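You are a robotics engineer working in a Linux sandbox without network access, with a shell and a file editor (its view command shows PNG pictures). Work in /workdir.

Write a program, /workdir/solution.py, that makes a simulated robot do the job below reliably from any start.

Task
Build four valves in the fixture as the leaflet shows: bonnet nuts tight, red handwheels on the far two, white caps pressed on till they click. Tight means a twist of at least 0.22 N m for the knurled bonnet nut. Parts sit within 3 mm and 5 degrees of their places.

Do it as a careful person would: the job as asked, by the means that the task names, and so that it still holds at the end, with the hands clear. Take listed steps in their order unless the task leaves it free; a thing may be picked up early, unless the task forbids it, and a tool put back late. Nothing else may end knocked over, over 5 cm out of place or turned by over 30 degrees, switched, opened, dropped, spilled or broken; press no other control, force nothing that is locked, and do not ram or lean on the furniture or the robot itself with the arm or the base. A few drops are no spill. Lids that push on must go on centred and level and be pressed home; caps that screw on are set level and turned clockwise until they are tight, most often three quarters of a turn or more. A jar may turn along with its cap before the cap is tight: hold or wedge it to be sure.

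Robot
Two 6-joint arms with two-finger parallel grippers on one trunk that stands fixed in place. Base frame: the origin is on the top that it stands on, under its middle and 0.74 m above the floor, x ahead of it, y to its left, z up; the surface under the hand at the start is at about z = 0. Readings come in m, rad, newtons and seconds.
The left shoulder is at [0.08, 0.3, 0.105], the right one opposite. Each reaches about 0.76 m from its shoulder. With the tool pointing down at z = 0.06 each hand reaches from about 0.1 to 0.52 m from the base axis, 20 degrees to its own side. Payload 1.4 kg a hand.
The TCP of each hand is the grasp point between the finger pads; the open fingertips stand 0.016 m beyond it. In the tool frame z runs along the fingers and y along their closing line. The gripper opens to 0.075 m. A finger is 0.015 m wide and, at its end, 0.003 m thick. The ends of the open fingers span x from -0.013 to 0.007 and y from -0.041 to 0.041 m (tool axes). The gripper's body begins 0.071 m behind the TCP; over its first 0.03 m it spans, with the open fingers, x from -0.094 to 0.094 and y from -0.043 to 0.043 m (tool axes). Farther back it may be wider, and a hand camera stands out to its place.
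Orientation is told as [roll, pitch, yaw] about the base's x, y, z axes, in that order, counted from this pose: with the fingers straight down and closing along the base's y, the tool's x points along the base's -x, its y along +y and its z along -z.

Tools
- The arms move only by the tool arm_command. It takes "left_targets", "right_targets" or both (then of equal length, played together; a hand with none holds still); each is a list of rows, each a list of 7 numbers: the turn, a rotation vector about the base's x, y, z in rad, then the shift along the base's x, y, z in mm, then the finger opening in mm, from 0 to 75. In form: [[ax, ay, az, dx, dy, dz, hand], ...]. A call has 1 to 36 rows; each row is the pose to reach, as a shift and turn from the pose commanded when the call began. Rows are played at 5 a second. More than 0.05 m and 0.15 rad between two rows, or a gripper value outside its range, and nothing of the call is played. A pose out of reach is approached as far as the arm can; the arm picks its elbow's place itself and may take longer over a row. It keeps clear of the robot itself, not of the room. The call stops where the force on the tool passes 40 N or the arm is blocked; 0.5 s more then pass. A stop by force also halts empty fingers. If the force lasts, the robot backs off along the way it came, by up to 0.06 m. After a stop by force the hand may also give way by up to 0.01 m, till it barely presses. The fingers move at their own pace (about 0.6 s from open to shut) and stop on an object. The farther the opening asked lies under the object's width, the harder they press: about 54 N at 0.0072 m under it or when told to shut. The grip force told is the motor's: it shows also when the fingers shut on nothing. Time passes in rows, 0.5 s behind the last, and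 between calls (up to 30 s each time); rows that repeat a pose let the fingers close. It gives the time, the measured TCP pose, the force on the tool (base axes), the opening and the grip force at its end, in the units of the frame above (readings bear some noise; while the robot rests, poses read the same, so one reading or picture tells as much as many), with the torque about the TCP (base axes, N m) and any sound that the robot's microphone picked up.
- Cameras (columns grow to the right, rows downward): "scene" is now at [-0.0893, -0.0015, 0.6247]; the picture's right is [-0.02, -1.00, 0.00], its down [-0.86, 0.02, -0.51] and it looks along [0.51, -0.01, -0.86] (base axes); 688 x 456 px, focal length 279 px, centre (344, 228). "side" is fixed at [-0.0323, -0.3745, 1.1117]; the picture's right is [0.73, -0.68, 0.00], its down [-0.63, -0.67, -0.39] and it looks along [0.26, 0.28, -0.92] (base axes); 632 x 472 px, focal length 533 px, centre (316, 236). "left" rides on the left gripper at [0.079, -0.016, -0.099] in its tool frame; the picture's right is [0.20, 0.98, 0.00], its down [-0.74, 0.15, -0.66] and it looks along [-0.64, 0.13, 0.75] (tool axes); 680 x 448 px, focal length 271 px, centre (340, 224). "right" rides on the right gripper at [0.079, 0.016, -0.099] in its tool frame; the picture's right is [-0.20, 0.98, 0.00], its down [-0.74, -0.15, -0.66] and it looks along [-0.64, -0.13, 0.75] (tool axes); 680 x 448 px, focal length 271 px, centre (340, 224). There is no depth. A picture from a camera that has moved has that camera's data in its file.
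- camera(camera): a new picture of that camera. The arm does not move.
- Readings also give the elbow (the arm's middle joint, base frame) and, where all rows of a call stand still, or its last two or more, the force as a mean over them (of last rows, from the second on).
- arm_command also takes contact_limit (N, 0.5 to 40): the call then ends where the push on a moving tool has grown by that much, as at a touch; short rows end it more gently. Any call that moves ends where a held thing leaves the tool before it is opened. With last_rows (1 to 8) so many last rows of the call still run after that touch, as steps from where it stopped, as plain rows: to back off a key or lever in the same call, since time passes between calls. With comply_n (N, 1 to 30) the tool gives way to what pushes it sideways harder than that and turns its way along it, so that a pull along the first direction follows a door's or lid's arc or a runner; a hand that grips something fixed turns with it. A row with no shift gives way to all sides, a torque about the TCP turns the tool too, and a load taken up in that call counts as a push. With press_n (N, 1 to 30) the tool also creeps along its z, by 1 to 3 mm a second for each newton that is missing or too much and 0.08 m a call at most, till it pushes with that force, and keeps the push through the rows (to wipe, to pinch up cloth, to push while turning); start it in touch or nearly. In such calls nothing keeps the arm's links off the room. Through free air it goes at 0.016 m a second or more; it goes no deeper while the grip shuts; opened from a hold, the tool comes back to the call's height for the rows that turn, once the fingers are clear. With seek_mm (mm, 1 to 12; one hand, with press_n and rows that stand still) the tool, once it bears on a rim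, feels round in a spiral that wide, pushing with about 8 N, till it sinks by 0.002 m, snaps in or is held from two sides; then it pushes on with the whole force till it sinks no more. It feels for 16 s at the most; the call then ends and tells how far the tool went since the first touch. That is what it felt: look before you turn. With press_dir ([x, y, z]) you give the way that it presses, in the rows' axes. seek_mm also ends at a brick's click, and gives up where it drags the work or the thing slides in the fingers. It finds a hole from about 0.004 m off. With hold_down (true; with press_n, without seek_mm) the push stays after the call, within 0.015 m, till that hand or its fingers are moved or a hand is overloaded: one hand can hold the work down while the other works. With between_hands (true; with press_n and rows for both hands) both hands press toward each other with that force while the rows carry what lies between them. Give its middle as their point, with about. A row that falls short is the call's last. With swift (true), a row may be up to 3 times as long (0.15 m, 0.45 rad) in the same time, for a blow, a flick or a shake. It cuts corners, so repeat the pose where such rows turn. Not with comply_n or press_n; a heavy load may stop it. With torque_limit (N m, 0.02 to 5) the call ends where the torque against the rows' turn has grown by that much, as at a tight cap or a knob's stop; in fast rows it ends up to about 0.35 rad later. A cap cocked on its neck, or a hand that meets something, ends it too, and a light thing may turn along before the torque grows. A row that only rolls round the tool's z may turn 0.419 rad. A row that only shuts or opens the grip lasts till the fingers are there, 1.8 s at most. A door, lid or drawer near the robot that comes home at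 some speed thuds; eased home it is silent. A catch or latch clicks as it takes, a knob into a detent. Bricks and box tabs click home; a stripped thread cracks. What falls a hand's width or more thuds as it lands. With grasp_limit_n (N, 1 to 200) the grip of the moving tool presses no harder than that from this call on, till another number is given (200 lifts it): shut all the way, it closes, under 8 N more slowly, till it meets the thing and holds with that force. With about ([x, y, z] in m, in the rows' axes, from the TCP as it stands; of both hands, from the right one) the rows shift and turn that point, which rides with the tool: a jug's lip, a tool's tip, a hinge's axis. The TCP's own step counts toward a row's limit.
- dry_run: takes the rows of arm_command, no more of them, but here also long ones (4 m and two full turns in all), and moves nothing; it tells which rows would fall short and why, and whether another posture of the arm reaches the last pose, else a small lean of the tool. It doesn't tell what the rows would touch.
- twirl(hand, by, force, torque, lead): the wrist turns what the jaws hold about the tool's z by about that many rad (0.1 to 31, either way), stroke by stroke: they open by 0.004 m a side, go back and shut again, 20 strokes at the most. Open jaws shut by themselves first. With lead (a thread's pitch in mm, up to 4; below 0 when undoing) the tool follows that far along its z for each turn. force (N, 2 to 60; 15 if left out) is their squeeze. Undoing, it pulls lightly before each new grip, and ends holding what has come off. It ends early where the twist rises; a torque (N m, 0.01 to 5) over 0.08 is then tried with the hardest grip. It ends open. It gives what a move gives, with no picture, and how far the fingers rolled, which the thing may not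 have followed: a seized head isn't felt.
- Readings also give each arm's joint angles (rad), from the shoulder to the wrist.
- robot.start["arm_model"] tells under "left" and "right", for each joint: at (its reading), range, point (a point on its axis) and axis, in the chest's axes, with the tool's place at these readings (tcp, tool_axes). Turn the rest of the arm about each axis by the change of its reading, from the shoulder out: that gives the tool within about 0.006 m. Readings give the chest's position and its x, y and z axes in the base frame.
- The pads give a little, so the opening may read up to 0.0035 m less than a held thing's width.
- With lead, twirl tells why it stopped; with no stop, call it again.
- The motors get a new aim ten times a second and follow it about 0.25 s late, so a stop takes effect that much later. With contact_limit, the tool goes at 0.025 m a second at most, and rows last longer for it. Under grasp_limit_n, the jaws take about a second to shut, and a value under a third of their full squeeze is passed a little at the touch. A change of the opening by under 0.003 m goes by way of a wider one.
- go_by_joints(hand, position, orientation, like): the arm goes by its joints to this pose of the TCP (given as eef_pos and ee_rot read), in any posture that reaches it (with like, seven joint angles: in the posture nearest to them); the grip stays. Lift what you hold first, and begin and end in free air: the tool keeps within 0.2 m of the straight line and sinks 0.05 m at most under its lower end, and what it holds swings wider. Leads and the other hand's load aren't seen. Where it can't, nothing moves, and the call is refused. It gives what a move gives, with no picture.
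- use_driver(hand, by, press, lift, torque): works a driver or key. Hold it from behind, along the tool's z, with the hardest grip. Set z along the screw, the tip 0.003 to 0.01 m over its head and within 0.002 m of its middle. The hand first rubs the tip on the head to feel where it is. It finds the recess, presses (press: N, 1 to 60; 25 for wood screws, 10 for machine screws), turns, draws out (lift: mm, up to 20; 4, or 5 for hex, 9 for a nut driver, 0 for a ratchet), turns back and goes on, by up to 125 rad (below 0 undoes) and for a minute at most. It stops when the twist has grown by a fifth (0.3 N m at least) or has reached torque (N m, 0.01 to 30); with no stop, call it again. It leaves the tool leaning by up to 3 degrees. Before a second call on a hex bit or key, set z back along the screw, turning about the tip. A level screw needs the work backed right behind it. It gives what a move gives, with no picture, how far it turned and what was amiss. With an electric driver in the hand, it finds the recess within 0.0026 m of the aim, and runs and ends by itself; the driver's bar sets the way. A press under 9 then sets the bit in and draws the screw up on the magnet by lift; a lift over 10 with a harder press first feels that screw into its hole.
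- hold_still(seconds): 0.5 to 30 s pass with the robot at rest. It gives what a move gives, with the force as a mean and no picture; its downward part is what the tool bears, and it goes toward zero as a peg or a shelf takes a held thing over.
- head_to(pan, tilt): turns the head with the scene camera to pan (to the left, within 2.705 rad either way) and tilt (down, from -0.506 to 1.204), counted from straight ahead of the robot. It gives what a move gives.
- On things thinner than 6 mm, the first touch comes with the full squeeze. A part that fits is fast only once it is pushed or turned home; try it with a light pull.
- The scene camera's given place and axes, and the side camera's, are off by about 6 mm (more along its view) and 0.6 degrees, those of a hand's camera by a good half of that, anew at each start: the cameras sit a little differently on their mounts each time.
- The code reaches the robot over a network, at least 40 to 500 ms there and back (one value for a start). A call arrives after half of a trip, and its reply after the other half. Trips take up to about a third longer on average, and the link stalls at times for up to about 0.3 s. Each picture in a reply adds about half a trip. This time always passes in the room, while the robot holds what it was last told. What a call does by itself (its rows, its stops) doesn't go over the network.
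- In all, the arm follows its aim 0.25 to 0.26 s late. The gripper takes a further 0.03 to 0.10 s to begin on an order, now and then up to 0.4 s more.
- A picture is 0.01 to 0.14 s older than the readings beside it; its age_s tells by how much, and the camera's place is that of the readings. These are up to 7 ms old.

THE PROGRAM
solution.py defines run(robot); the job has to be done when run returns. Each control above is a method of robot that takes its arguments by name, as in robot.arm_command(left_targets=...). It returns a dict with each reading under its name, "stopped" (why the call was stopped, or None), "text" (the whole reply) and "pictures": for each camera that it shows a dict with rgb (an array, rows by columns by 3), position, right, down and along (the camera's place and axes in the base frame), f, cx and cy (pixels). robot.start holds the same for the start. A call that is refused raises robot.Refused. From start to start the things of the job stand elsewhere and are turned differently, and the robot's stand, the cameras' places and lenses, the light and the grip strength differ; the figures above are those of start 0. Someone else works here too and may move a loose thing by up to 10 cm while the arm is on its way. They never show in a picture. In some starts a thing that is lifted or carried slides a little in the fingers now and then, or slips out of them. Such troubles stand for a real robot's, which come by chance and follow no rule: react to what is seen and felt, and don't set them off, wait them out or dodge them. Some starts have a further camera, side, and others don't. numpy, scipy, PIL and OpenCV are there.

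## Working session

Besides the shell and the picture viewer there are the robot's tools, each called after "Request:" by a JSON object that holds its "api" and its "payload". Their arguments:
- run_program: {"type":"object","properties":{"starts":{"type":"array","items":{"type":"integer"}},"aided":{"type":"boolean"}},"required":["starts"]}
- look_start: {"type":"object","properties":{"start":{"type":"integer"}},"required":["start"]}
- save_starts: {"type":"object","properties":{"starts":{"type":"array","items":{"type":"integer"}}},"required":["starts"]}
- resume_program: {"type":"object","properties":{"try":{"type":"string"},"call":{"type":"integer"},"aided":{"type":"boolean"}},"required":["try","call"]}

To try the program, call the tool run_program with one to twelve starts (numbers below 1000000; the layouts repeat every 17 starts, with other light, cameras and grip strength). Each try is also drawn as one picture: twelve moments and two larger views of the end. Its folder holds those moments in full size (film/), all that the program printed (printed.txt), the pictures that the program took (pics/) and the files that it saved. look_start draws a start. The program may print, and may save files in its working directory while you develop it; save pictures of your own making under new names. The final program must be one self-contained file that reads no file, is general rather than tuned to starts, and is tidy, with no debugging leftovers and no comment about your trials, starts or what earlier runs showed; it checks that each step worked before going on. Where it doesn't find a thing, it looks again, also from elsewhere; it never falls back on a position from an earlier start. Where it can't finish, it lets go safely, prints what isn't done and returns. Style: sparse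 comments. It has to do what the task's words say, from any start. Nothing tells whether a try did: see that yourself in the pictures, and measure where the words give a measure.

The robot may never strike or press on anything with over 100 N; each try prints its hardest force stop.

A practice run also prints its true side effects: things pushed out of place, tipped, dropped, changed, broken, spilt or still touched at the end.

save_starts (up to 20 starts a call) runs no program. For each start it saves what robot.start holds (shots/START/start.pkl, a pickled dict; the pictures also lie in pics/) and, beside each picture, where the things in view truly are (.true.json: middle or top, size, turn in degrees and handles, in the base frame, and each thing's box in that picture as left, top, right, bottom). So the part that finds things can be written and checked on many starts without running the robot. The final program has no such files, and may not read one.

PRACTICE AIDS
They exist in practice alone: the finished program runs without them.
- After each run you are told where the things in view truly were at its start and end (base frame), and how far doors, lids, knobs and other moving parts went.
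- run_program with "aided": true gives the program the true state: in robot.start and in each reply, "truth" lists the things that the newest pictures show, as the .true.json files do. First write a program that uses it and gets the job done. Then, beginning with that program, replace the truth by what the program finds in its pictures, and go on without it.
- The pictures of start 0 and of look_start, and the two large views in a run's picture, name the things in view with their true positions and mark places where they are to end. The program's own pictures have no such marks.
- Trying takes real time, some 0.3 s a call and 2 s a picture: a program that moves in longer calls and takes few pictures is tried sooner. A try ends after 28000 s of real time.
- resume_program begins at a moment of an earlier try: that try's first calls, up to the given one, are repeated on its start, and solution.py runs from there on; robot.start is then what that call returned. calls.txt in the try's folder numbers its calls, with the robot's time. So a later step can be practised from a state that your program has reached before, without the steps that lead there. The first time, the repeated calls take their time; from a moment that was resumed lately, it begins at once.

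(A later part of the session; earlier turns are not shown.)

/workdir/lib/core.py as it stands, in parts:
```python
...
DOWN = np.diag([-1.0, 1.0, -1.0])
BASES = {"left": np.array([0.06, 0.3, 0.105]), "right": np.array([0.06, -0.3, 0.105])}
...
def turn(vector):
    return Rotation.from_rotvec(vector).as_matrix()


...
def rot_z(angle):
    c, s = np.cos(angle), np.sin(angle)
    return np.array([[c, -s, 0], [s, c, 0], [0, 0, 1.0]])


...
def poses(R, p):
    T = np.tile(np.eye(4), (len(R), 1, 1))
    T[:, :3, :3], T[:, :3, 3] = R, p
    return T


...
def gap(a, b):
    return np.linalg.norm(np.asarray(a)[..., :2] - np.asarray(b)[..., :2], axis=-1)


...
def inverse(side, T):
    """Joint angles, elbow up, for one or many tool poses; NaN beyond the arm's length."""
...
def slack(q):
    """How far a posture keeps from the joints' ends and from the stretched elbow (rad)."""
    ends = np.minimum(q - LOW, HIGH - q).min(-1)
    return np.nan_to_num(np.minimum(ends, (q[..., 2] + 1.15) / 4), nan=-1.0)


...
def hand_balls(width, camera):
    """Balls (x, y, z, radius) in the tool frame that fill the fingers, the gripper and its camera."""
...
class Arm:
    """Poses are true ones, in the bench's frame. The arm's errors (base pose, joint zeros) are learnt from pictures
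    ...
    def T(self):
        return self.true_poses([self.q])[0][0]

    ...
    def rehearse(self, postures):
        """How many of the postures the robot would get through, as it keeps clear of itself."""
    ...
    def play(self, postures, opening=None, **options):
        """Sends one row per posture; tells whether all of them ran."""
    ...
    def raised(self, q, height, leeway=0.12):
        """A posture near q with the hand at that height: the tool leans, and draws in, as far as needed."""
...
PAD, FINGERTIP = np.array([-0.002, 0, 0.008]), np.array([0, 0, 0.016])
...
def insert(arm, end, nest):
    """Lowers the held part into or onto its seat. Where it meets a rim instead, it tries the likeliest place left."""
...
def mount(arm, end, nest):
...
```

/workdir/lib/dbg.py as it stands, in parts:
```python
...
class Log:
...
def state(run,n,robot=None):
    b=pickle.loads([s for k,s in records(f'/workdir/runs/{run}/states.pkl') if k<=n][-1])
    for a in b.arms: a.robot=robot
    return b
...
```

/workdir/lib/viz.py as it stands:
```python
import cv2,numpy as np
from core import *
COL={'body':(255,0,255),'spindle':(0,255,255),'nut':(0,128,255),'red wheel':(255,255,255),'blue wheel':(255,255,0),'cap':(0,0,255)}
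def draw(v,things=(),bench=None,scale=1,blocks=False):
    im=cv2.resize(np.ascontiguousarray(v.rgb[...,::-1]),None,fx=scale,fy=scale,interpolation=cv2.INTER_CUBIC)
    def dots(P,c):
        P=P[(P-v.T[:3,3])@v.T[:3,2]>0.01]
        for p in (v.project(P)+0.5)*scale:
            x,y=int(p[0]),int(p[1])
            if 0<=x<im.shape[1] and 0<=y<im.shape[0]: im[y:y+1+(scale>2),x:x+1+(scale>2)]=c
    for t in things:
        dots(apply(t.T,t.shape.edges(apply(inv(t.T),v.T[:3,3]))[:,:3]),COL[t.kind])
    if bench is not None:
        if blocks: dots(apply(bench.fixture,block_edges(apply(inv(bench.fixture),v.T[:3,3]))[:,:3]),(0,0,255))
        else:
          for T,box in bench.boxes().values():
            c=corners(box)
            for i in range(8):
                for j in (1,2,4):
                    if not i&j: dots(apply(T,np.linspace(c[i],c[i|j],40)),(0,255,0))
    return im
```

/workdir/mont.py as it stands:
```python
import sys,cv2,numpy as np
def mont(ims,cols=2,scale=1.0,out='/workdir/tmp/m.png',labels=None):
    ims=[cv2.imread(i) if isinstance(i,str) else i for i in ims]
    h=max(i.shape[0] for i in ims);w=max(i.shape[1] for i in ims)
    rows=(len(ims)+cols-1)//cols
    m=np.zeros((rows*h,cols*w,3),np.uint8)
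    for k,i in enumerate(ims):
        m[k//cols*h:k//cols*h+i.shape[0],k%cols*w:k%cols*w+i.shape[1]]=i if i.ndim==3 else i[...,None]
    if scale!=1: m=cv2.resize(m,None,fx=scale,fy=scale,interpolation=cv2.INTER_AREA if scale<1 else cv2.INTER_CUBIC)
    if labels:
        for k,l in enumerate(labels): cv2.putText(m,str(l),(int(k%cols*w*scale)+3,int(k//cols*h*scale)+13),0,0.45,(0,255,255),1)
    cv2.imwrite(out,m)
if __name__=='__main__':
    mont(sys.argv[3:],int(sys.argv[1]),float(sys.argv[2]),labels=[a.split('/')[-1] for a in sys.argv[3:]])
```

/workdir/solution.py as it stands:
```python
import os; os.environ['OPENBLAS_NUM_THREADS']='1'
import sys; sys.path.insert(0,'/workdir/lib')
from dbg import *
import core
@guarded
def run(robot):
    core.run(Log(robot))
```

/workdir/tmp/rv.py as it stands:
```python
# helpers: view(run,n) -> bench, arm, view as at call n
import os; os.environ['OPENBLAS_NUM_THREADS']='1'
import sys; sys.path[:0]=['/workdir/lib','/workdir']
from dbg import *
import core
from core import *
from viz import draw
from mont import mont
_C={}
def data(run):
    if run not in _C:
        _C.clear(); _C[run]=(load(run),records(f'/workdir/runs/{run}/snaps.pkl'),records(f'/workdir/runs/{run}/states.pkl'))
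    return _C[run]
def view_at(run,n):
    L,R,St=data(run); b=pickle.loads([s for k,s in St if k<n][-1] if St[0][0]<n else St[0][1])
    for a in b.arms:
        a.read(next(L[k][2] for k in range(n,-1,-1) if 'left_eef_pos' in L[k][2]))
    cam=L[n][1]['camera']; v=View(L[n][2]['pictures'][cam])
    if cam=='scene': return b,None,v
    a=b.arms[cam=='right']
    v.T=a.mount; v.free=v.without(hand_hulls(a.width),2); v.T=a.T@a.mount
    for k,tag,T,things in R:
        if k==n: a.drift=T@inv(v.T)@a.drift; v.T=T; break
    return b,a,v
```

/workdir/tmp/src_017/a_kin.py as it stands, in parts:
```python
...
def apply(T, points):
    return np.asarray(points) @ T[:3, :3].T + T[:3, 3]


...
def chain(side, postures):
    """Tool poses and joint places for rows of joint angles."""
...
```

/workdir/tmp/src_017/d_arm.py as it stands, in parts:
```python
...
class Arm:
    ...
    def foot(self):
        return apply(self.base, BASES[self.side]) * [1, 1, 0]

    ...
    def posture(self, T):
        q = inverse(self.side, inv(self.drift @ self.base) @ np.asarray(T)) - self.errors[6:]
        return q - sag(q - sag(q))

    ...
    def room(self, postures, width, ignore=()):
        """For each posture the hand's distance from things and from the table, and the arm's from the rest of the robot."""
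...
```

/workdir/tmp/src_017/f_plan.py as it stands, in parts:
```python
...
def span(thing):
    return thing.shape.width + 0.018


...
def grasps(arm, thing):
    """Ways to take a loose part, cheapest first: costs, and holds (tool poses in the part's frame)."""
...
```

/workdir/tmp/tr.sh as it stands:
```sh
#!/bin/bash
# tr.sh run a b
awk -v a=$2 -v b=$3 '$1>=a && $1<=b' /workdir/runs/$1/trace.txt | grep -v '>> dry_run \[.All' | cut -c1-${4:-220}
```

View /workdir/tmp/m.png

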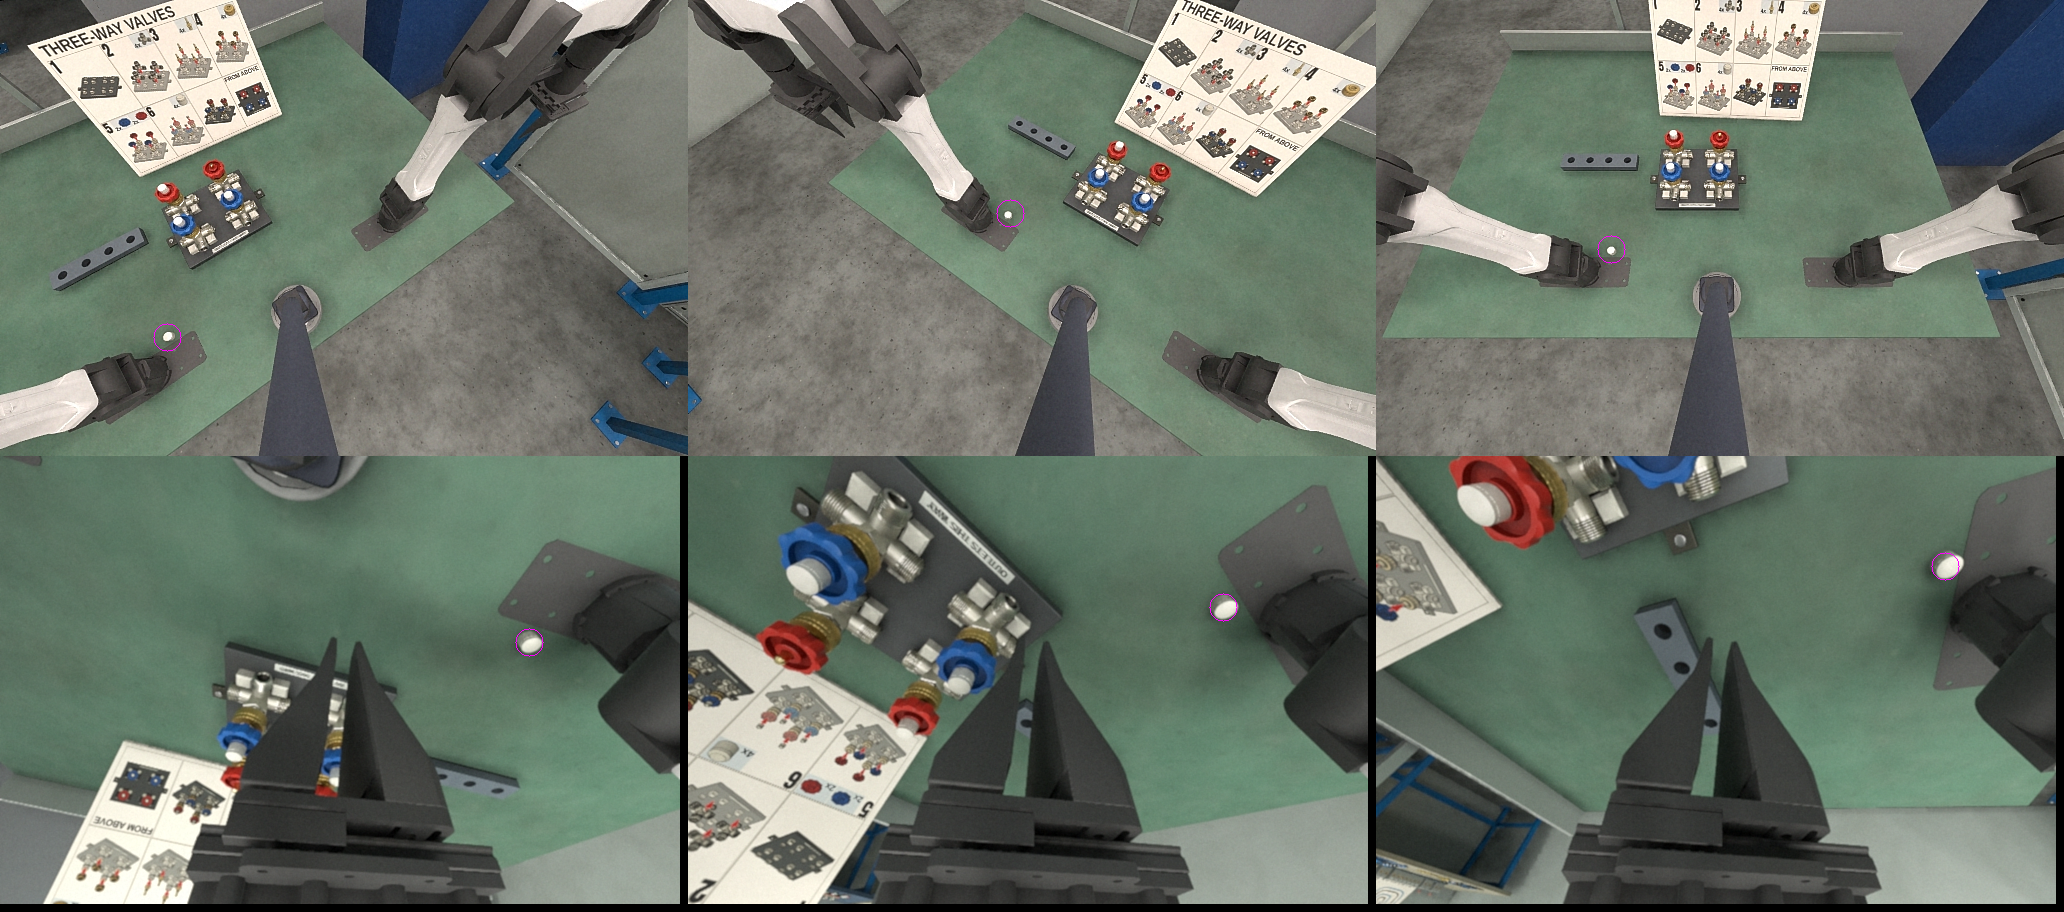

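```bash
cd /workdir/tmp; cat > x4.py <<'E'
from rv import *
b=state('017_start5',902); t=[t for t in b.loose if t.kind=='cap'][0]
for arm in b.arms:
    arm.barred=[]
    c,h=grasps(arm,t); T=t.T@h; q=arm.posture(T); r=arm.room(q,span(t),[t])
    print(arm.side)
    for k in range(len(c)): print('%.1f'%c[k],'lean %.0f'%np.degrees(np.arcsin(-T[k,2,0])),'room %.3f apart %.3f'%(r[0][k],r[2][k]),q[k].round(2))
E
python3 x4.py; ls /workdir/runs/014_start0; grep -l "dry.pkl" *.py; ../tmp/tr.sh 017_start17 900 1030 200 | grep -v "sink\|sunk\|aligned" | head -70
```

```text
left
35.9 lean -23 room 0.006 apart 0.012 [-0.16 -0.16  0.98 -0.4  -0.16  0.38]
38.0 lean -28 room 0.006 apart 0.012 [-0.13 -0.04  0.94 -0.39 -0.18  0.33]
40.1 lean -34 room 0.006 apart 0.012 [-0.1   0.08  0.91 -0.37 -0.19  0.29]
42.2 lean -39 room 0.005 apart 0.012 [-0.08  0.2   0.87 -0.35 -0.21  0.26]
44.2 lean -45 room 0.005 apart 0.012 [-0.07  0.31  0.83 -0.32 -0.22  0.22]
right
27.6 lean 39 room 0.003 apart 0.022 [ 1.36  1.09 -0.95 -0.41  0.63  1.23]
calls.txt
dry.pkl
film
film.png
log.pkl
pics
printed.txt
solution.py
d1.py
d2.py
d3.py
d4.py
902 sight [-0.32 -0.12 0.46]
902 hold 0.85 0.86  [0.02 0.07 -0.10] [-0.00 0.00 0.00]
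902 mounted spindle 2 [-1.54 0.11 -0.04] 0.00 0.69 29
911 sight [-0.31 -0.01 0.12]
911 mounted blue wheel 2 [-0.66 0.52 -0.53] 0.00 0.79 70
911 FETCH left cap [327.6 380.9 7.5]
914 hover cap True cap [327.6 380.9 7.5] [0.10 0.55 0.51] 1.19 tilt 0.08
915 plan 2 [265.0 3.4 96.5] lean 0.20 0.19 tilt 0.08 0.00
917 close look [0.11 -0.90 0.97] 1.79 0.97
919 grip 15.90 [-1.33 1.14 -0.65] [0.30 0.18 0.48 -0.79 0.08 0.49]
920 held [-0.25 0.38 0.27] 0.22 0.01 0.65
923 sight [0.37 -0.10 -0.50]
923 hold 0.72 0.92  [0.01 0.02 -0.10] [0.00 0.00 -0.00]
923 mounted spindle 2 [-0.29 0.37 -0.01] 0.00 0.88 36
934    >> arm_command ['heard: snap']
935    >> arm_command ['heard: pop']
936 press 3 [-0.33 -0.10 -0.60] False
937    >> arm_command ['heard: snap']
937 press 6 [0.14 -0.07 -0.64] True
940 sight [-0.26 0.24 0.27]
940 mounted cap 2 [-0.29 0.39 0.31] 0.00 0.92 56
940 FETCH left cap [427.6 248.1 6.9]
942 hover cap True cap [427.6 248.1 6.9] [-2.37 1.52 0.97] 1.17 tilt 0.09
943 plan 0 [361.0 4.7 96.5] lean 0.20 0.19 tilt 0.09 0.00
945 close look [-0.22 -0.73 0.31] 0.99 0.98
947 grip 15.60 [-0.09 0.13 -0.26] [-0.12 0.48 0.07 -0.71 -0.01 0.12]
948 held [0.07 0.14 0.30] 0.26 0.01 1.00
951 sight [0.59 0.12 -0.32]
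951 hold 0.92 0.88  [0.17 0.08 0.10] [0.00 0.00 -0.00]
951 mounted spindle 0 [0.68 -0.25 0.03] 0.00 0.84 38
955    >> arm_command ['heard: snap']
959 sight [-0.28 -0.55 -0.26]
959 mounted cap 0 [0.13 0.28 1.37] 0.00 0.98 59
959 FETCH left cap [527.0 288.8 7.5]
961 hover cap True cap [527.0 288.8 7.5] [-1.52 -0.00 0.55] 1.17 tilt 0.09
962 plan 3 [266.4 -106.6 96.5] lean 0.29 0.29 tilt 0.09 0.00
964 close look [-0.20 -1.95 0.57] 1.42 0.97
967 grip 15.60 [0.29 0.63 0.01] [-0.02 0.78 -0.41 -0.63 -0.02 0.03]
968 held [-0.01 0.35 0.12] 0.08 0.00 0.67
971 sight [0.10 0.12 -1.11]
971 hold 0.67 0.74  [0.08 0.03 0.04] [0.00 0.00 -0.00]
971 mounted spindle 3 [-0.30 0.24 -0.01] 0.00 0.93 38
978    >> arm_command ['heard: snap']
982 sight [-0.72 -1.25 0.84]
982 mounted cap 3 [-0.24 0.06 0.71] 0.00 0.92 56
982 FETCH right cap [127.3 279.8 7.4]
984    >> dry_run ['right hand would fall short: row 24, 25, 26 (row 24: the arm would meet the other arm; short by 0.009 m and 0.0 rad; no clear posture reaches the last pose from here)']
985    >> dry_run ['right hand would fall short: row 24, 25, 26 (row 24: the arm would meet the other arm; short by 0.027 m and 0.0 rad; no clear posture reaches the last pose from here)']
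986    >> dry_run ['right hand would fall short: row 24, 25, 26 (row 24: the arm would meet the other arm; short by 0.012 m and 0.017 rad; no clear posture reaches the last pose from here)']
987    >> dry_run ['right hand would fall short: row 23, 24, 25, 26 (row 23: the arm would meet the other arm; short by 0.005 m and 0.0 rad; no clear posture reaches the last pose from here)']
988    >> dry_run ['right hand would fall short: row 22, 23, 24, 25, 26 (row 22: the arm would meet the other arm; short by 0.006 m and 0.0 rad; no clear posture reaches the last pose from here)']
988 TROUBLE no way to get at the cap
988 FETCH left cap [127.3 279.8 7.4]
989    >> dry_run ["left hand would fall short: row 13, 14, 15, 16, 17 (row 13: the arm would meet the robot's body; short by 0.006 m and 0.017 rad; no clear posture reaches the last pose from here; i
990    >> dry_run ["left hand would fall short: row 15, 16, 17 (row 15: the arm would meet the robot's body; short by 0.013 m and 0.0 rad; another posture of the arm reaches the last pose)"]
991    >> dry_run ['every row is in reach']
993 hover cap True cap [127.3 279.8 7.4] [0.52 0.51 0.53] 1.00 tilt 0.03
994    >> dry_run ['every row is in reach']
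995 plan None [120.0 0.0 0.0] lean -0.38 -0.38 tilt 0.03 0.00
997 close look [0.67 0.38 0.61] 1.35 0.97
999 grip 15.90 [0.77 -0.70 -0.77] [0.34 -0.08 0.94 -0.44 -0.18 0.42]
1000 held [-0.51 -0.39 0.28] 0.26 0.00 0.96
1002    >> dry_run ['every row is in reach']
1004 hold 0.85 0.85  [0.02 -0.02 0.04] [0.00 -0.00 0.00]
1010 FETCH right cap [120.4 -1.6 7.2]
1011    >> dry_run ['every row is in reach']
1013    >> dry_run ['every row is in reach']
1015 hover cap True cap [120.4 -1.6 7.2] [0.94 0.43 0.07] 1.17 tilt 0.07
1016    >> dry_run ['every row is in reach']
1017 plan 1 [362.4 -105.3 96.5] lean 0.20 0.19 tilt 0.07 0.00
```

```bash
cd /workdir; cat runs/014_start0/solution.py | head -60; python3 - <<'E'
import sys; sys.path[:0]=['/workdir/tmp']
from rv import *
for run,n in (('017_start5',902),('017_start17',982),('015_start0',900)):
    b=state(run,n); t=min(b.loose,key=lambda t:gap(t.middle,BASES['left'])); a=b.arms[0]
    a.barred=[]; c,h=grasps(a,t); T=t.T@h; q=a.posture(T); Tr=chain('left',q)[0]
    print(t.middle,gap(t.middle,a.foot()),[round(gap(apply(x,PAD),BASES['left']),4) for x in Tr],a.errors)
E
```

```text
import os; os.environ['OPENBLAS_NUM_THREADS']='1'
import sys; sys.path.insert(0,'/workdir/lib')
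from dbg import *
from core import *
@guarded
def run(robot):
    robot=Log(robot)
    arms=[Arm(robot,s) for s in BASES]
    for arm in arms:
        high = np.r_[arm.q[0], arm.rest[1:]]
        arm.play(np.vstack([np.linspace(arm.q, arm.raised(arm.q, 0.15), 3)[1:], np.linspace(arm.raised(arm.q, 0.15), high, 7)[1:]]), 0.04)
    left,right=arms
    right.play(np.linspace(right.q,[-1.6,0.25,-0.2,-0.15,0,0],16)[1:])
    robot.head_to(pan=-0.7,tilt=0.9); robot.camera(camera='scene')
    rng=np.random.default_rng(int(abs(robot.start['left_eef_pos'][0])*1e5)); out=[]
    for centre,count in (((0.06,0.3),50),((0.06,-0.3),30),((0,0),50)):
        k=0
        while k<count:
            a=rng.uniform(-2,2); r=rng.uniform(0.05,0.11)+(centre==(0,0))*rng.uniform(0,0.1)
            R=rot_z(rng.uniform(-3.2,3.2))@rot_y(-rng.uniform(-0.7,1.0))@DOWN
            q=inverse('left',pose(R,[centre[0]+r*np.cos(a),centre[1]+r*np.sin(a),0.025]))
            if slack(q)<0.02: continue
            k+=1
            up=np.array([q[0],-0.2,0.32,-0.2,0,q[5]])
            Q=np.vstack([np.linspace(left.q,up,7)[1:],up+(1-np.linspace(1,0,31)[1:,None]**1.6)*(q-up)])
            rows=[np.r_[turn_of(T[:3,:3]@left.aim[:3,:3].T),(T[:3,3]-left.aim[:3,3])*1000,40].tolist() for T in chain('left',Q)[0]]
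            try: o=robot._r.dry_run(left_targets=rows)['text']
            except robot.Refused as e: o='REFUSED '+str(e)
            out.append((centre,Q,right.q,o))
    pickle.dump(out,open('dry.pkl','wb'))
[0.116 0.254 0.008] 0.07784122855074437 [np.float64(0.0689), np.float64(0.0693), np.float64(0.0697), np.float64(0.0702), np.float64(0.0708)] [-0.001 -0.027  0.002  0.002  0.008  0.004  0.001  0.011 -0.001 -0.03  -0.007  0.008]
[0.127 0.28  0.007] 0.08908656286858063 [np.float64(0.0829), np.float64(0.0836), np.float64(0.0843), np.float64(0.085), np.float64(0.0857), np.float64(0.0853), np.float64(0.0861)] [ 0.006 -0.012  0.008 -0.019 -0.004  0.004  0.001  0.     0.003 -0.037  0.017 -0.022]Traceback (most recent call last):
  File "<stdin>", line 5, in <module>
  File "/workdir/lib/core.py", line 1230, in grasps
    for k, grip in enumerate(thing.shape.grips[:1 if thing.upright else None]):
                             ^^^^^^^^^^^^^^^^^
AttributeError: 'Shape' object has no attribute 'grips'. Did you mean: 'grip'?
```

```bash
cd /workdir; cat > solution.py <<'E'
import os; os.environ['OPENBLAS_NUM_THREADS']='1'
import sys; sys.path.insert(0,'/workdir/lib')
from dbg import *
from core import *
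@guarded
def run(robot):
    robot=Log(robot)
    rng=np.random.default_rng(int(abs(robot.start['left_eef_pos'][0])*1e5)+int(abs(robot.start['right_eef_pos'][2])*1e5)); out=[]
    st=int(os.getcwd().split('start')[-1]) if 'start' in os.getcwd() else int(rng.integers(8))
    opening=(0.028,0.002)[st%2]; park=([-1.65,0.2,-0.15,-0.15,0,0],[-1.65,0.9,-0.85,-0.6,0,0],[-2.4,0.2,-0.15,-0.15,0,0],[-0.9,0.2,-0.15,-0.15,0,0])[st//2%4]
    arms=[Arm(robot,s) for s in BASES]
    for arm in arms:
        high = np.r_[arm.q[0], arm.rest[1:]]
        arm.play(np.vstack([np.linspace(arm.q, arm.raised(arm.q, 0.15), 3)[1:], np.linspace(arm.raised(arm.q, 0.15), high, 7)[1:]]), opening)
    left,right=arms
    right.play(np.linspace(right.q,park,20)[1:])
    left.robot=robot._r
    for centre,count in (((0.06,0.3),260),((0.06,-0.3),200)):
        k=0
        while k<count:
            a=rng.uniform(-1.6,1.6) if centre[1]>0 else rng.uniform(0.3,1.6)
            R=turn(np.r_[rng.uniform(-1.2,1.2,2),0])@rot_z(rng.uniform(-3.2,3.2))@DOWN
            if R[2,2]>-0.4 or abs(R[2,1])>0.7: continue
            r=np.r_[0.135,0.12,0.11,np.arange(0.1,0.047,-0.002)]
            P=np.c_[centre[0]+r*np.cos(a),centre[1]+r*np.sin(a),0.008+0*r]
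            T=poses(np.tile(R,(len(r),1,1)),P-R@FINGERTIP)
            B=hand_balls(opening,left.mount[:,3])
            if (apply(T[0],B[:,:3])[:,2]-B[:,3]).min()<-0.004: continue
            q=inverse('left',T)
            if slack(q).min()<0.01: continue
            k+=1
            up=np.array([q[0,0],-0.2,0.32,-0.2,0,q[0,5]])
            Q=np.vstack([np.linspace(left.q,up,3)[1:],np.linspace(up,q[0],5)[1:-1],q])
            try: n=left.rehearse(Q)-5
            except robot.Refused as e: n=-99
            out.append((centre,a,R,r,q,right.q,opening,n))
    pickle.dump(out,open('dry.pkl','wb'))
E
```

```text
(no output)
```

Request:
{"api": "run_program", "payload": {"starts": [0,1,2,3,4,5,6,7,8,9], "aided": true}}

```text
start 0: the program ran to its end; ended at 101 s after 463 calls; force stops 0; side effects: none; picture: runs/018_start0/film.png
truly, at the start (base frame, m): nickel-plated valve body middle [0.154, 0.183, 0.025], turned 84.0 degrees; valve spindle middle [0.23, 0.155, 0.032], turned -124.0 degrees; red handwheel middle [0.504, -0.164, 0.007], turned -139.0 degrees; nickel-plated valve body middle [0.507, 0.026, 0.025], turned -171.0 degrees; valve spindle middle [0.149, -0.073, 0.032], turned 61.0 degrees; red handwheel middle [0.428, -0.568, 0.007], turned 162.0 degrees; nickel-plated valve body middle [0.215, -0.239, 0.025], turned 51.0 degrees; valve spindle middle [0.305, 0.235, 0.032], turned 175.0 degrees; blue handwheel middle [0.407, -0.482, 0.007], turned -148.0 degrees; nickel-plated valve body middle [0.561, -0.4, 0.025], turned 163.0 degrees; valve spindle middle [0.432, 0.195, 0.032], turned -13.0 degrees; blue handwheel middle [0.473, -0.246, 0.007], turned 26.0 degrees; knurled bonnet nut middle [0.149, -0.138, 0.009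], turned -115.0 degrees; white spindle cap middle [0.341, 0.38, 0.007], turned 129.0 degrees; knurled bonnet nut middle [0.351, -0.222, 0.009], turned 127.0 degrees; white spindle cap middle [0.141, 0.283, 0.007], turned 174.0 degrees
truly, at the end (base frame, m): nickel-plated valve body middle [0.154, 0.183, 0.025], turned 84.0 degrees; valve spindle middle [0.23, 0.155, 0.032], turned -124.0 degrees; red handwheel middle [0.504, -0.164, 0.007], turned -139.0 degrees; nickel-plated valve body middle [0.507, 0.026, 0.025], turned -171.0 degrees; valve spindle middle [0.149, -0.073, 0.032], turned 61.0 degrees; red handwheel middle [0.428, -0.568, 0.007], turned 162.0 degrees; nickel-plated valve body middle [0.215, -0.239, 0.025], turned 51.0 degrees; valve spindle middle [0.305, 0.235, 0.032], turned 175.0 degrees; blue handwheel middle [0.407, -0.482, 0.007], turned -148.0 degrees; nickel-plated valve body middle [0.561, -0.4, 0.025], turned 163.0 degrees; valve spindle middle [0.432, 0.195, 0.032], turned -13.0 degrees; blue handwheel middle [0.473, -0.246, 0.007], turned 26.0 degrees; knurled bonnet nut middle [0.149, -0.138, 0.009], turned -115.0 degrees; white spindle cap middle [0.341, 0.38, 0.007], turned 129.0 degrees; knurled bonnet nut middle [0.351, -0.222, 0.009], turned 127.0 degrees; white spindle cap middle [0.141, 0.283, 0.007], turned 174.0 degrees

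start 1: the program ran to its end; ended at 30 s after 463 calls; force stops 0; side effects: none; picture: runs/018_start1/film.png
truly, at the start (base frame, m): nickel-plated valve body middle [0.484, 0.385, 0.025], turned -83.0 degrees; valve spindle middle [0.22, 0.519, 0.032], turned -30.0 degrees; red handwheel middle [0.324, -0.056, 0.007], turned 78.0 degrees; nickel-plated valve body middle [0.411, -0.028, 0.025], turned -99.0 degrees; valve spindle middle [0.411, 0.34, 0.032], turned -153.0 degrees; red handwheel middle [0.503, -0.23, 0.007], turned 5.0 degrees; nickel-plated valve body middle [0.065, 0.112, 0.025], turned -145.0 degrees; valve spindle middle [0.22, 0.395, 0.032], turned 97.0 degrees; blue handwheel middle [0.427, -0.331, 0.007], turned 127.0 degrees; nickel-plated valve body middle [0.027, -0.15, 0.025], turned 105.0 degrees; valve spindle middle [0.279, 0.539, 0.032], turned 68.0 degrees; blue handwheel middle [0.427, -0.164, 0.007], turned -68.0 degrees; knurled bonnet nut middle [0.209, -0.143, 0.009], turned 146.0 degrees; white spindle cap middle [0.36, 0.517, 0.007], turned -34.0 degrees; knurled bonnet nut middle [0.091, -0.051, 0.009], turned -114.0 degrees; white spindle cap middle [0.401, 0.226, 0.007], turned 88.0 degrees
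truly, at the end (base frame, m): nickel-plated valve body middle [0.484, 0.385, 0.025], turned -83.0 degrees; valve spindle middle [0.22, 0.519, 0.032], turned -30.0 degrees; red handwheel middle [0.324, -0.056, 0.007], turned 78.0 degrees; nickel-plated valve body middle [0.411, -0.028, 0.025], turned -99.0 degrees; valve spindle middle [0.411, 0.34, 0.032], turned -153.0 degrees; red handwheel middle [0.503, -0.23, 0.007], turned 5.0 degrees; nickel-plated valve body middle [0.065, 0.112, 0.025], turned -145.0 degrees; valve spindle middle [0.22, 0.395, 0.032], turned 97.0 degrees; blue handwheel middle [0.427, -0.331, 0.007], turned 127.0 degrees; nickel-plated valve body middle [0.027, -0.15, 0.025], turned 105.0 degrees; valve spindle middle [0.279, 0.539, 0.032], turned 68.0 degrees; blue handwheel middle [0.427, -0.164, 0.007], turned -68.0 degrees; knurled bonnet nut middle [0.209, -0.143, 0.009], turned 146.0 degrees; white spindle cap middle [0.36, 0.517, 0.007], turned -34.0 degrees; knurled bonnet nut middle [0.091, -0.051, 0.009], turned -114.0 degrees; white spindle cap middle [0.401, 0.226, 0.007], turned 88.0 degrees

start 2: the program ran to its end; ended at 124 s after 463 calls; force stops 0; side effects: none; picture: runs/018_start2/film.png
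truly, at the start (base frame, m): nickel-plated valve body middle [0.233, 0.406, 0.025], turned -165.0 degrees; valve spindle middle [0.471, 0.112, 0.032], turned -110.0 degrees; red handwheel middle [0.448, -0.085, 0.007], turned 16.0 degrees; nickel-plated valve body middle [0.09, 0.14, 0.025], turned -26.0 degrees; valve spindle middle [0.401, 0.498, 0.032], turned -129.0 degrees; red handwheel middle [0.231, -0.274, 0.007], turned 7.0 degrees; nickel-plated valve body middle [0.213, -0.162, 0.025], turned -43.0 degrees; valve spindle middle [0.46, 0.174, 0.032], turned -93.0 degrees; blue handwheel middle [0.461, -0.397, 0.007], turned -157.0 degrees; nickel-plated valve body middle [0.162, -0.049, 0.025], turned 117.0 degrees; valve spindle middle [0.524, 0.305, 0.032], turned -142.0 degrees; blue handwheel middle [0.438, -0.221, 0.007], turned 113.0 degrees; knurled bonnet nut middle [0.503, 0.002, 0.009], turned -87.0 degrees; white spindle cap middle [0.178, 0.225, 0.007], turned -69.0 degrees; knurled bonnet nut middle [0.309, -0.104, 0.009], turned 66.0 degrees; white spindle cap middle [0.502, 0.219, 0.007], turned -77.0 degrees
truly, at the end (base frame, m): nickel-plated valve body middle [0.233, 0.406, 0.025], turned -165.0 degrees; valve spindle middle [0.471, 0.112, 0.032], turned -110.0 degrees; red handwheel middle [0.448, -0.085, 0.007], turned 16.0 degrees; nickel-plated valve body middle [0.09, 0.14, 0.025], turned -26.0 degrees; valve spindle middle [0.401, 0.498, 0.032], turned -129.0 degrees; red handwheel middle [0.231, -0.274, 0.007], turned 7.0 degrees; nickel-plated valve body middle [0.213, -0.162, 0.025], turned -43.0 degrees; valve spindle middle [0.46, 0.174, 0.032], turned -93.0 degrees; blue handwheel middle [0.461, -0.397, 0.007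], turned -157.0 degrees; nickel-plated valve body middle [0.162, -0.049, 0.025], turned 117.0 degrees; valve spindle middle [0.524, 0.305, 0.032], turned -142.0 degrees; blue handwheel middle [0.438, -0.221, 0.007], turned 113.0 degrees; knurled bonnet nut middle [0.503, 0.002, 0.009], turned -87.0 degrees; white spindle cap middle [0.178, 0.225, 0.007], turned -69.0 degrees; knurled bonnet nut middle [0.309, -0.104, 0.009], turned 66.0 degrees; white spindle cap middle [0.502, 0.219, 0.007], turned -77.0 degrees

start 3: the program ran to its end; ended at 91 s after 463 calls; force stops 0; side effects: none; picture: runs/018_start3/film.png
truly, at the start (base frame, m): nickel-plated valve body middle [0.169, 0.116, 0.025], turned -71.0 degrees; valve spindle middle [0.213, 0.204, 0.032], turned -11.0 degrees; red handwheel middle [0.465, 0.005, 0.007], turned 54.0 degrees; nickel-plated valve body middle [0.481, 0.335, 0.025], turned -169.0 degrees; red handwheel middle [0.308, -0.329, 0.007], turned -5.0 degrees; nickel-plated valve body middle [0.306, -0.161, 0.025], turned -15.0 degrees; valve spindle middle [0.136, 0.178, 0.015], turned -115.0 degrees; blue handwheel middle [0.437, -0.351, 0.007], turned -51.0 degrees; nickel-plated valve body middle [0.156, -0.005, 0.025], turned 163.0 degrees; valve spindle middle [0.434, 0.206, 0.032], turned 106.0 degrees; blue handwheel middle [0.414, -0.226, 0.007], turned -36.0 degrees; knurled bonnet nut middle [0.513, -0.156, 0.009], turned -9.0 degrees; white spindle cap middle [0.469, 0.445, 0.007], turned -37.0 degrees; knurled bonnet nut middle [0.152, -0.173, 0.009], turned 154.0 degrees; white spindle cap middle [0.437, 0.096, 0.007], turned 164.0 degrees; knurled bonnet nut middle [0.301, -0.252, 0.009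], turned -98.0 degrees
truly, at the end (base frame, m): nickel-plated valve body middle [0.169, 0.116, 0.025], turned -71.0 degrees; valve spindle middle [0.213, 0.204, 0.032], turned -11.0 degrees; red handwheel middle [0.465, 0.005, 0.007], turned 54.0 degrees; nickel-plated valve body middle [0.481, 0.335, 0.025], turned -169.0 degrees; valve spindle middle [0.199, 0.372, 0.032], turned -134.0 degrees; red handwheel middle [0.308, -0.329, 0.007], turned -5.0 degrees; nickel-plated valve body middle [0.306, -0.161, 0.025], turned -15.0 degrees; valve spindle middle [0.136, 0.178, 0.015], turned -115.0 degrees; blue handwheel middle [0.437, -0.351, 0.007], turned -51.0 degrees; nickel-plated valve body middle [0.156, -0.005, 0.025], turned 163.0 degrees; valve spindle middle [0.434, 0.206, 0.032], turned 106.0 degrees; blue handwheel middle [0.414, -0.226, 0.007], turned -36.0 degrees; knurled bonnet nut middle [0.513, -0.156, 0.009], turned -9.0 degrees; white spindle cap middle [0.469, 0.445, 0.007], turned -37.0 degrees; knurled bonnet nut middle [0.152, -0.173, 0.009], turned 154.0 degrees; white spindle cap middle [0.437, 0.096, 0.007], turned 164.0 degrees

start 4: the program ran to its end; ended at 63 s after 463 calls; force stops 0; side effects: none; picture: runs/018_start4/film.png
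truly, at the start (base frame, m): nickel-plated valve body middle [0.07, 0.47, 0.025], turned -130.0 degrees; valve spindle middle [0.201, 0.61, 0.032], turned 130.0 degrees; red handwheel middle [0.446, 0.172, 0.007], turned 154.0 degrees; nickel-plated valve body middle [0.459, 0.642, 0.025], turned 62.0 degrees; valve spindle middle [0.416, 0.409, 0.032], turned 159.0 degrees; red handwheel middle [0.442, -0.123, 0.007], turned -137.0 degrees; nickel-plated valve body middle [0.167, 0.244, 0.025], turned -82.0 degrees; valve spindle middle [0.198, 0.326, 0.032], turned -47.0 degrees; blue handwheel middle [0.254, -0.259, 0.007], turned -162.0 degrees; nickel-plated valve body middle [0.338, 0.004, 0.025], turned -68.0 degrees; valve spindle middle [0.475, 0.259, 0.032], turned 66.0 degrees; blue handwheel middle [0.456, 0.074, 0.007], turned 47.0 degrees; knurled bonnet nut middle [0.208, 0.126, 0.009], turned 131.0 degrees; white spindle cap middle [0.5, 0.414, 0.007], turned 71.0 degrees; knurled bonnet nut middle [0.499, -0.005, 0.009], turned -178.0 degrees; white spindle cap middle [0.302, 0.485, 0.007], turned -20.0 degrees
truly, at the end (base frame, m): nickel-plated valve body middle [0.07, 0.47, 0.025], turned -130.0 degrees; valve spindle middle [0.201, 0.61, 0.032], turned 130.0 degrees; red handwheel middle [0.446, 0.172, 0.007], turned 154.0 degrees; nickel-plated valve body middle [0.459, 0.642, 0.025], turned 62.0 degrees; valve spindle middle [0.416, 0.409, 0.032], turned 159.0 degrees; red handwheel middle [0.442, -0.123, 0.007], turned -137.0 degrees; nickel-plated valve body middle [0.167, 0.244, 0.025], turned -82.0 degrees; valve spindle middle [0.198, 0.326, 0.032], turned -47.0 degrees; blue handwheel middle [0.254, -0.259, 0.007], turned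 -162.0 degrees; nickel-plated valve body middle [0.338, 0.004, 0.025], turned -68.0 degrees; valve spindle middle [0.475, 0.259, 0.032], turned 66.0 degrees; blue handwheel middle [0.456, 0.074, 0.007], turned 47.0 degrees; knurled bonnet nut middle [0.208, 0.126, 0.009], turned 131.0 degrees; white spindle cap middle [0.5, 0.414, 0.007], turned 71.0 degrees; knurled bonnet nut middle [0.499, -0.005, 0.009], turned -178.0 degrees; white spindle cap middle [0.302, 0.485, 0.007], turned -20.0 degrees

start 5: the program ran to its end; ended at 55 s after 463 calls; force stops 0; side effects: none; picture: runs/018_start5/film.png
truly, at the start (base frame, m): nickel-plated valve body middle [0.264, 0.354, 0.025], turned -84.0 degrees; valve spindle middle [0.181, 0.229, 0.032], turned -88.0 degrees; red handwheel middle [0.244, -0.108, 0.007], turned 160.0 degrees; nickel-plated valve body middle [0.143, 0.133, 0.025], turned 83.0 degrees; valve spindle middle [0.587, 0.223, 0.032], turned 61.0 degrees; red handwheel middle [0.488, -0.317, 0.007], turned 162.0 degrees; nickel-plated valve body middle [0.176, -0.195, 0.025], turned 152.0 degrees; valve spindle middle [0.417, 0.218, 0.032], turned -92.0 degrees; blue handwheel middle [0.362, -0.385, 0.007], turned 150.0 degrees; nickel-plated valve body middle [0.273, -0.218, 0.025], turned 73.0 degrees; valve spindle middle [0.419, 0.264, 0.032], turned 113.0 degrees; blue handwheel middle [0.414, -0.144, 0.007], turned 140.0 degrees; knurled bonnet nut middle [0.18, -0.036, 0.009], turned -115.0 degrees; white spindle cap middle [0.441, 0.112, 0.007], turned -101.0 degrees; knurled bonnet nut middle [0.14, -0.107, 0.009], turned 66.0 degrees; white spindle cap middle [0.483, 0.068, 0.007], turned 54.0 degrees
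truly, at the end (base frame, m): nickel-plated valve body middle [0.264, 0.354, 0.025], turned -84.0 degrees; valve spindle middle [0.181, 0.229, 0.032], turned -88.0 degrees; red handwheel middle [0.244, -0.108, 0.007], turned 160.0 degrees; nickel-plated valve body middle [0.143, 0.133, 0.025], turned 83.0 degrees; valve spindle middle [0.587, 0.223, 0.032], turned 61.0 degrees; red handwheel middle [0.488, -0.317, 0.007], turned 162.0 degrees; nickel-plated valve body middle [0.176, -0.195, 0.025], turned 152.0 degrees; valve spindle middle [0.417, 0.218, 0.032], turned -92.0 degrees; blue handwheel middle [0.362, -0.385, 0.007], turned 150.0 degrees; nickel-plated valve body middle [0.273, -0.218, 0.025], turned 73.0 degrees; valve spindle middle [0.419, 0.264, 0.032], turned 113.0 degrees; blue handwheel middle [0.414, -0.144, 0.007], turned 140.0 degrees; knurled bonnet nut middle [0.18, -0.036, 0.009], turned -115.0 degrees; white spindle cap middle [0.441, 0.112, 0.007], turned -101.0 degrees; knurled bonnet nut middle [0.14, -0.107, 0.009], turned 66.0 degrees; white spindle cap middle [0.483, 0.068, 0.007], turned 54.0 degrees

start 6: the program ran to its end; ended at 148 s after 463 calls; force stops 0; side effects: none; picture: runs/018_start6/film.png
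truly, at the start (base frame, m): nickel-plated valve body middle [0.246, 0.432, 0.025], turned -155.0 degrees; valve spindle middle [0.227, 0.164, 0.032], turned -36.0 degrees; red handwheel middle [0.386, -0.119, 0.007], turned -114.0 degrees; nickel-plated valve body middle [0.548, 0.313, 0.025], turned 110.0 degrees; valve spindle middle [0.431, 0.479, 0.032], turned -94.0 degrees; red handwheel middle [0.363, -0.218, 0.007], turned -78.0 degrees; nickel-plated valve body middle [0.22, -0.141, 0.025], turned 101.0 degrees; valve spindle middle [0.446, 0.29, 0.032], turned 0.0 degrees; blue handwheel middle [0.627, -0.369, 0.007], turned 31.0 degrees; nickel-plated valve body middle [0.125, 0.06, 0.025], turned 5.0 degrees; valve spindle middle [0.263, 0.216, 0.032], turned 82.0 degrees; blue handwheel middle [0.464, -0.201, 0.007], turned -68.0 degrees; knurled bonnet nut middle [0.512, -0.131, 0.009], turned 19.0 degrees; white spindle cap middle [0.451, 0.332, 0.007], turned -149.0 degrees; knurled bonnet nut middle [0.478, 0.096, 0.009], turned 15.0 degrees; white spindle cap middle [0.517, 0.212, 0.007], turned -6.0 degrees
truly, at the end (base frame, m): nickel-plated valve body middle [0.246, 0.432, 0.025], turned -155.0 degrees; valve spindle middle [0.227, 0.164, 0.032], turned -36.0 degrees; red handwheel middle [0.386, -0.119, 0.007], turned -114.0 degrees; nickel-plated valve body middle [0.548, 0.313, 0.025], turned 110.0 degrees; valve spindle middle [0.431, 0.479, 0.032], turned -94.0 degrees; red handwheel middle [0.363, -0.218, 0.007], turned -78.0 degrees; nickel-plated valve body middle [0.22, -0.141, 0.025], turned 101.0 degrees; valve spindle middle [0.446, 0.29, 0.032], turned 0.0 degrees; blue handwheel middle [0.627, -0.369, 0.007], turned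 31.0 degrees; nickel-plated valve body middle [0.125, 0.06, 0.025], turned 5.0 degrees; valve spindle middle [0.263, 0.216, 0.032], turned 82.0 degrees; blue handwheel middle [0.464, -0.201, 0.007], turned -68.0 degrees; knurled bonnet nut middle [0.512, -0.131, 0.009], turned 19.0 degrees; white spindle cap middle [0.451, 0.332, 0.007], turned -149.0 degrees; knurled bonnet nut middle [0.478, 0.096, 0.009], turned 15.0 degrees; white spindle cap middle [0.517, 0.212, 0.007], turned -6.0 degrees

start 7: the program ran to its end; ended at 121 s after 463 calls; force stops 0; side effects: none; picture: runs/018_start7/film.png
truly, at the start (base frame, m): nickel-plated valve body middle [-0.003, 0.456, 0.025], turned -116.0 degrees; valve spindle middle [0.4, 0.395, 0.032], turned -106.0 degrees; red handwheel middle [0.391, 0.064, 0.007], turned -23.0 degrees; nickel-plated valve body middle [0.179, 0.323, 0.025], turned 1.0 degrees; valve spindle middle [0.357, 0.316, 0.032], turned 23.0 degrees; red handwheel middle [0.358, -0.132, 0.007], turned -77.0 degrees; nickel-plated valve body middle [0.116, 0.003, 0.025], turned 139.0 degrees; valve spindle middle [0.332, 0.525, 0.032], turned 15.0 degrees; blue handwheel middle [0.341, -0.306, 0.007], turned -18.0 degrees; nickel-plated valve body middle [0.187, -0.296, 0.025], turned 114.0 degrees; valve spindle middle [0.021, 0.146, 0.032], turned -180.0 degrees; blue handwheel middle [0.052, -0.122, 0.007], turned 65.0 degrees; knurled bonnet nut middle [0.361, 0.218, 0.009], turned -121.0 degrees; white spindle cap middle [0.433, 0.479, 0.007], turned 114.0 degrees; knurled bonnet nut middle [0.292, -0.058, 0.009], turned -2.0 degrees; white spindle cap middle [0.375, 0.164, 0.007], turned 55.0 degrees
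truly, at the end (base frame, m): nickel-plated valve body middle [-0.003, 0.456, 0.025], turned -116.0 degrees; valve spindle middle [0.4, 0.395, 0.032], turned -106.0 degrees; red handwheel middle [0.391, 0.064, 0.007], turned -23.0 degrees; nickel-plated valve body middle [0.179, 0.323, 0.025], turned 1.0 degrees; valve spindle middle [0.357, 0.316, 0.032], turned 23.0 degrees; red handwheel middle [0.358, -0.132, 0.007], turned -77.0 degrees; nickel-plated valve body middle [0.116, 0.003, 0.025], turned 139.0 degrees; valve spindle middle [0.332, 0.525, 0.032], turned 15.0 degrees; blue handwheel middle [0.341, -0.306, 0.007], turned -18.0 degrees; nickel-plated valve body middle [0.187, -0.296, 0.025], turned 114.0 degrees; valve spindle middle [0.021, 0.146, 0.032], turned -180.0 degrees; blue handwheel middle [0.052, -0.122, 0.007], turned 65.0 degrees; knurled bonnet nut middle [0.361, 0.218, 0.009], turned -121.0 degrees; white spindle cap middle [0.433, 0.479, 0.007], turned 114.0 degrees; knurled bonnet nut middle [0.292, -0.058, 0.009], turned -2.0 degrees; white spindle cap middle [0.375, 0.164, 0.007], turned 55.0 degrees

start 8: the program ran to its end; ended at 135 s after 463 calls; force stops 0; side effects: none; picture: runs/018_start8/film.png
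truly, at the start (base frame, m): nickel-plated valve body middle [0.14, 0.43, 0.025], turned 28.0 degrees; valve spindle middle [0.502, 0.334, 0.032], turned 140.0 degrees; red handwheel middle [0.444, 0.016, 0.007], turned 13.0 degrees; nickel-plated valve body middle [0.17, 0.313, 0.025], turned -166.0 degrees; valve spindle middle [0.49, 0.45, 0.032], turned -157.0 degrees; red handwheel middle [0.384, -0.28, 0.007], turned -134.0 degrees; nickel-plated valve body middle [0.219, -0.218, 0.025], turned 147.0 degrees; valve spindle middle [0.457, 0.148, 0.032], turned 56.0 degrees; blue handwheel middle [0.567, -0.317, 0.007], turned 140.0 degrees; nickel-plated valve body middle [0.18, -0.046, 0.025], turned -69.0 degrees; valve spindle middle [0.455, 0.199, 0.032], turned -119.0 degrees; blue handwheel middle [0.512, -0.066, 0.007], turned -50.0 degrees; knurled bonnet nut middle [0.129, 0.124, 0.009], turned -5.0 degrees; white spindle cap middle [0.189, 0.239, 0.007], turned -7.0 degrees; knurled bonnet nut middle [0.599, -0.134, 0.009], turned -125.0 degrees; white spindle cap middle [0.52, 0.179, 0.007], turned 17.0 degrees
truly, at the end (base frame, m): nickel-plated valve body middle [0.14, 0.43, 0.025], turned 28.0 degrees; valve spindle middle [0.502, 0.334, 0.032], turned 140.0 degrees; red handwheel middle [0.444, 0.016, 0.007], turned 13.0 degrees; nickel-plated valve body middle [0.17, 0.313, 0.025], turned -166.0 degrees; valve spindle middle [0.49, 0.45, 0.032], turned -157.0 degrees; red handwheel middle [0.384, -0.28, 0.007], turned -134.0 degrees; nickel-plated valve body middle [0.219, -0.218, 0.025], turned 147.0 degrees; valve spindle middle [0.457, 0.148, 0.032], turned 56.0 degrees; blue handwheel middle [0.567, -0.317, 0.007], turned 140.0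 degrees; nickel-plated valve body middle [0.18, -0.046, 0.025], turned -69.0 degrees; valve spindle middle [0.455, 0.199, 0.032], turned -119.0 degrees; blue handwheel middle [0.512, -0.066, 0.007], turned -50.0 degrees; knurled bonnet nut middle [0.129, 0.124, 0.009], turned -5.0 degrees; white spindle cap middle [0.189, 0.239, 0.007], turned -7.0 degrees; knurled bonnet nut middle [0.599, -0.134, 0.009], turned -125.0 degrees; white spindle cap middle [0.52, 0.179, 0.007], turned 17.0 degrees

start 9: the program ran to its end; ended at 78 s after 463 calls; force stops 0; side effects: none; picture: runs/018_start9/film.png
truly, at the start (base frame, m): nickel-plated valve body middle [0.328, 0.23, 0.025], turned 166.0 degrees; valve spindle middle [0.474, -0.043, 0.032], turned -15.0 degrees; red handwheel middle [0.505, -0.332, 0.007], turned -61.0 degrees; nickel-plated valve body middle [0.121, 0.005, 0.025], turned -154.0 degrees; valve spindle middle [0.53, -0.042, 0.032], turned -149.0 degrees; red handwheel middle [0.121, -0.486, 0.007], turned -43.0 degrees; nickel-plated valve body middle [0.503, -0.237, 0.025], turned -47.0 degrees; valve spindle middle [0.204, -0.087, 0.032], turned -122.0 degrees; blue handwheel middle [0.379, -0.73, 0.007], turned -24.0 degrees; nickel-plated valve body middle [0.161, -0.365, 0.025], turned -92.0 degrees; valve spindle middle [0.275, -0.033, 0.032], turned -98.0 degrees; blue handwheel middle [0.355, -0.559, 0.007], turned -125.0 degrees; knurled bonnet nut middle [0.429, -0.122, 0.009], turned 177.0 degrees; white spindle cap middle [0.175, -0.172, 0.007], turned 26.0 degrees; knurled bonnet nut middle [0.356, -0.45, 0.009], turned -78.0 degrees; white spindle cap middle [0.414, -0.042, 0.007], turned 144.0 degrees
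truly, at the end (base frame, m): nickel-plated valve body middle [0.328, 0.23, 0.025], turned 166.0 degrees; valve spindle middle [0.474, -0.043, 0.032], turned -15.0 degrees; red handwheel middle [0.505, -0.332, 0.007], turned -61.0 degrees; nickel-plated valve body middle [0.121, 0.005, 0.025], turned -154.0 degrees; valve spindle middle [0.53, -0.042, 0.032], turned -149.0 degrees; red handwheel middle [0.121, -0.486, 0.007], turned -43.0 degrees; nickel-plated valve body middle [0.503, -0.237, 0.025], turned -47.0 degrees; valve spindle middle [0.204, -0.087, 0.032], turned -122.0 degrees; blue handwheel middle [0.379, -0.73, 0.007], turned -24.0 degrees; nickel-plated valve body middle [0.161, -0.365, 0.025], turned -92.0 degrees; valve spindle middle [0.275, -0.033, 0.032], turned -98.0 degrees; blue handwheel middle [0.355, -0.559, 0.007], turned -125.0 degrees; knurled bonnet nut middle [0.429, -0.122, 0.009], turned 177.0 degrees; white spindle cap middle [0.175, -0.172, 0.007], turned 26.0 degrees; knurled bonnet nut middle [0.356, -0.45, 0.009], turned -78.0 degrees; white spindle cap middle [0.414, -0.042, 0.007], turned 144.0 degrees
```

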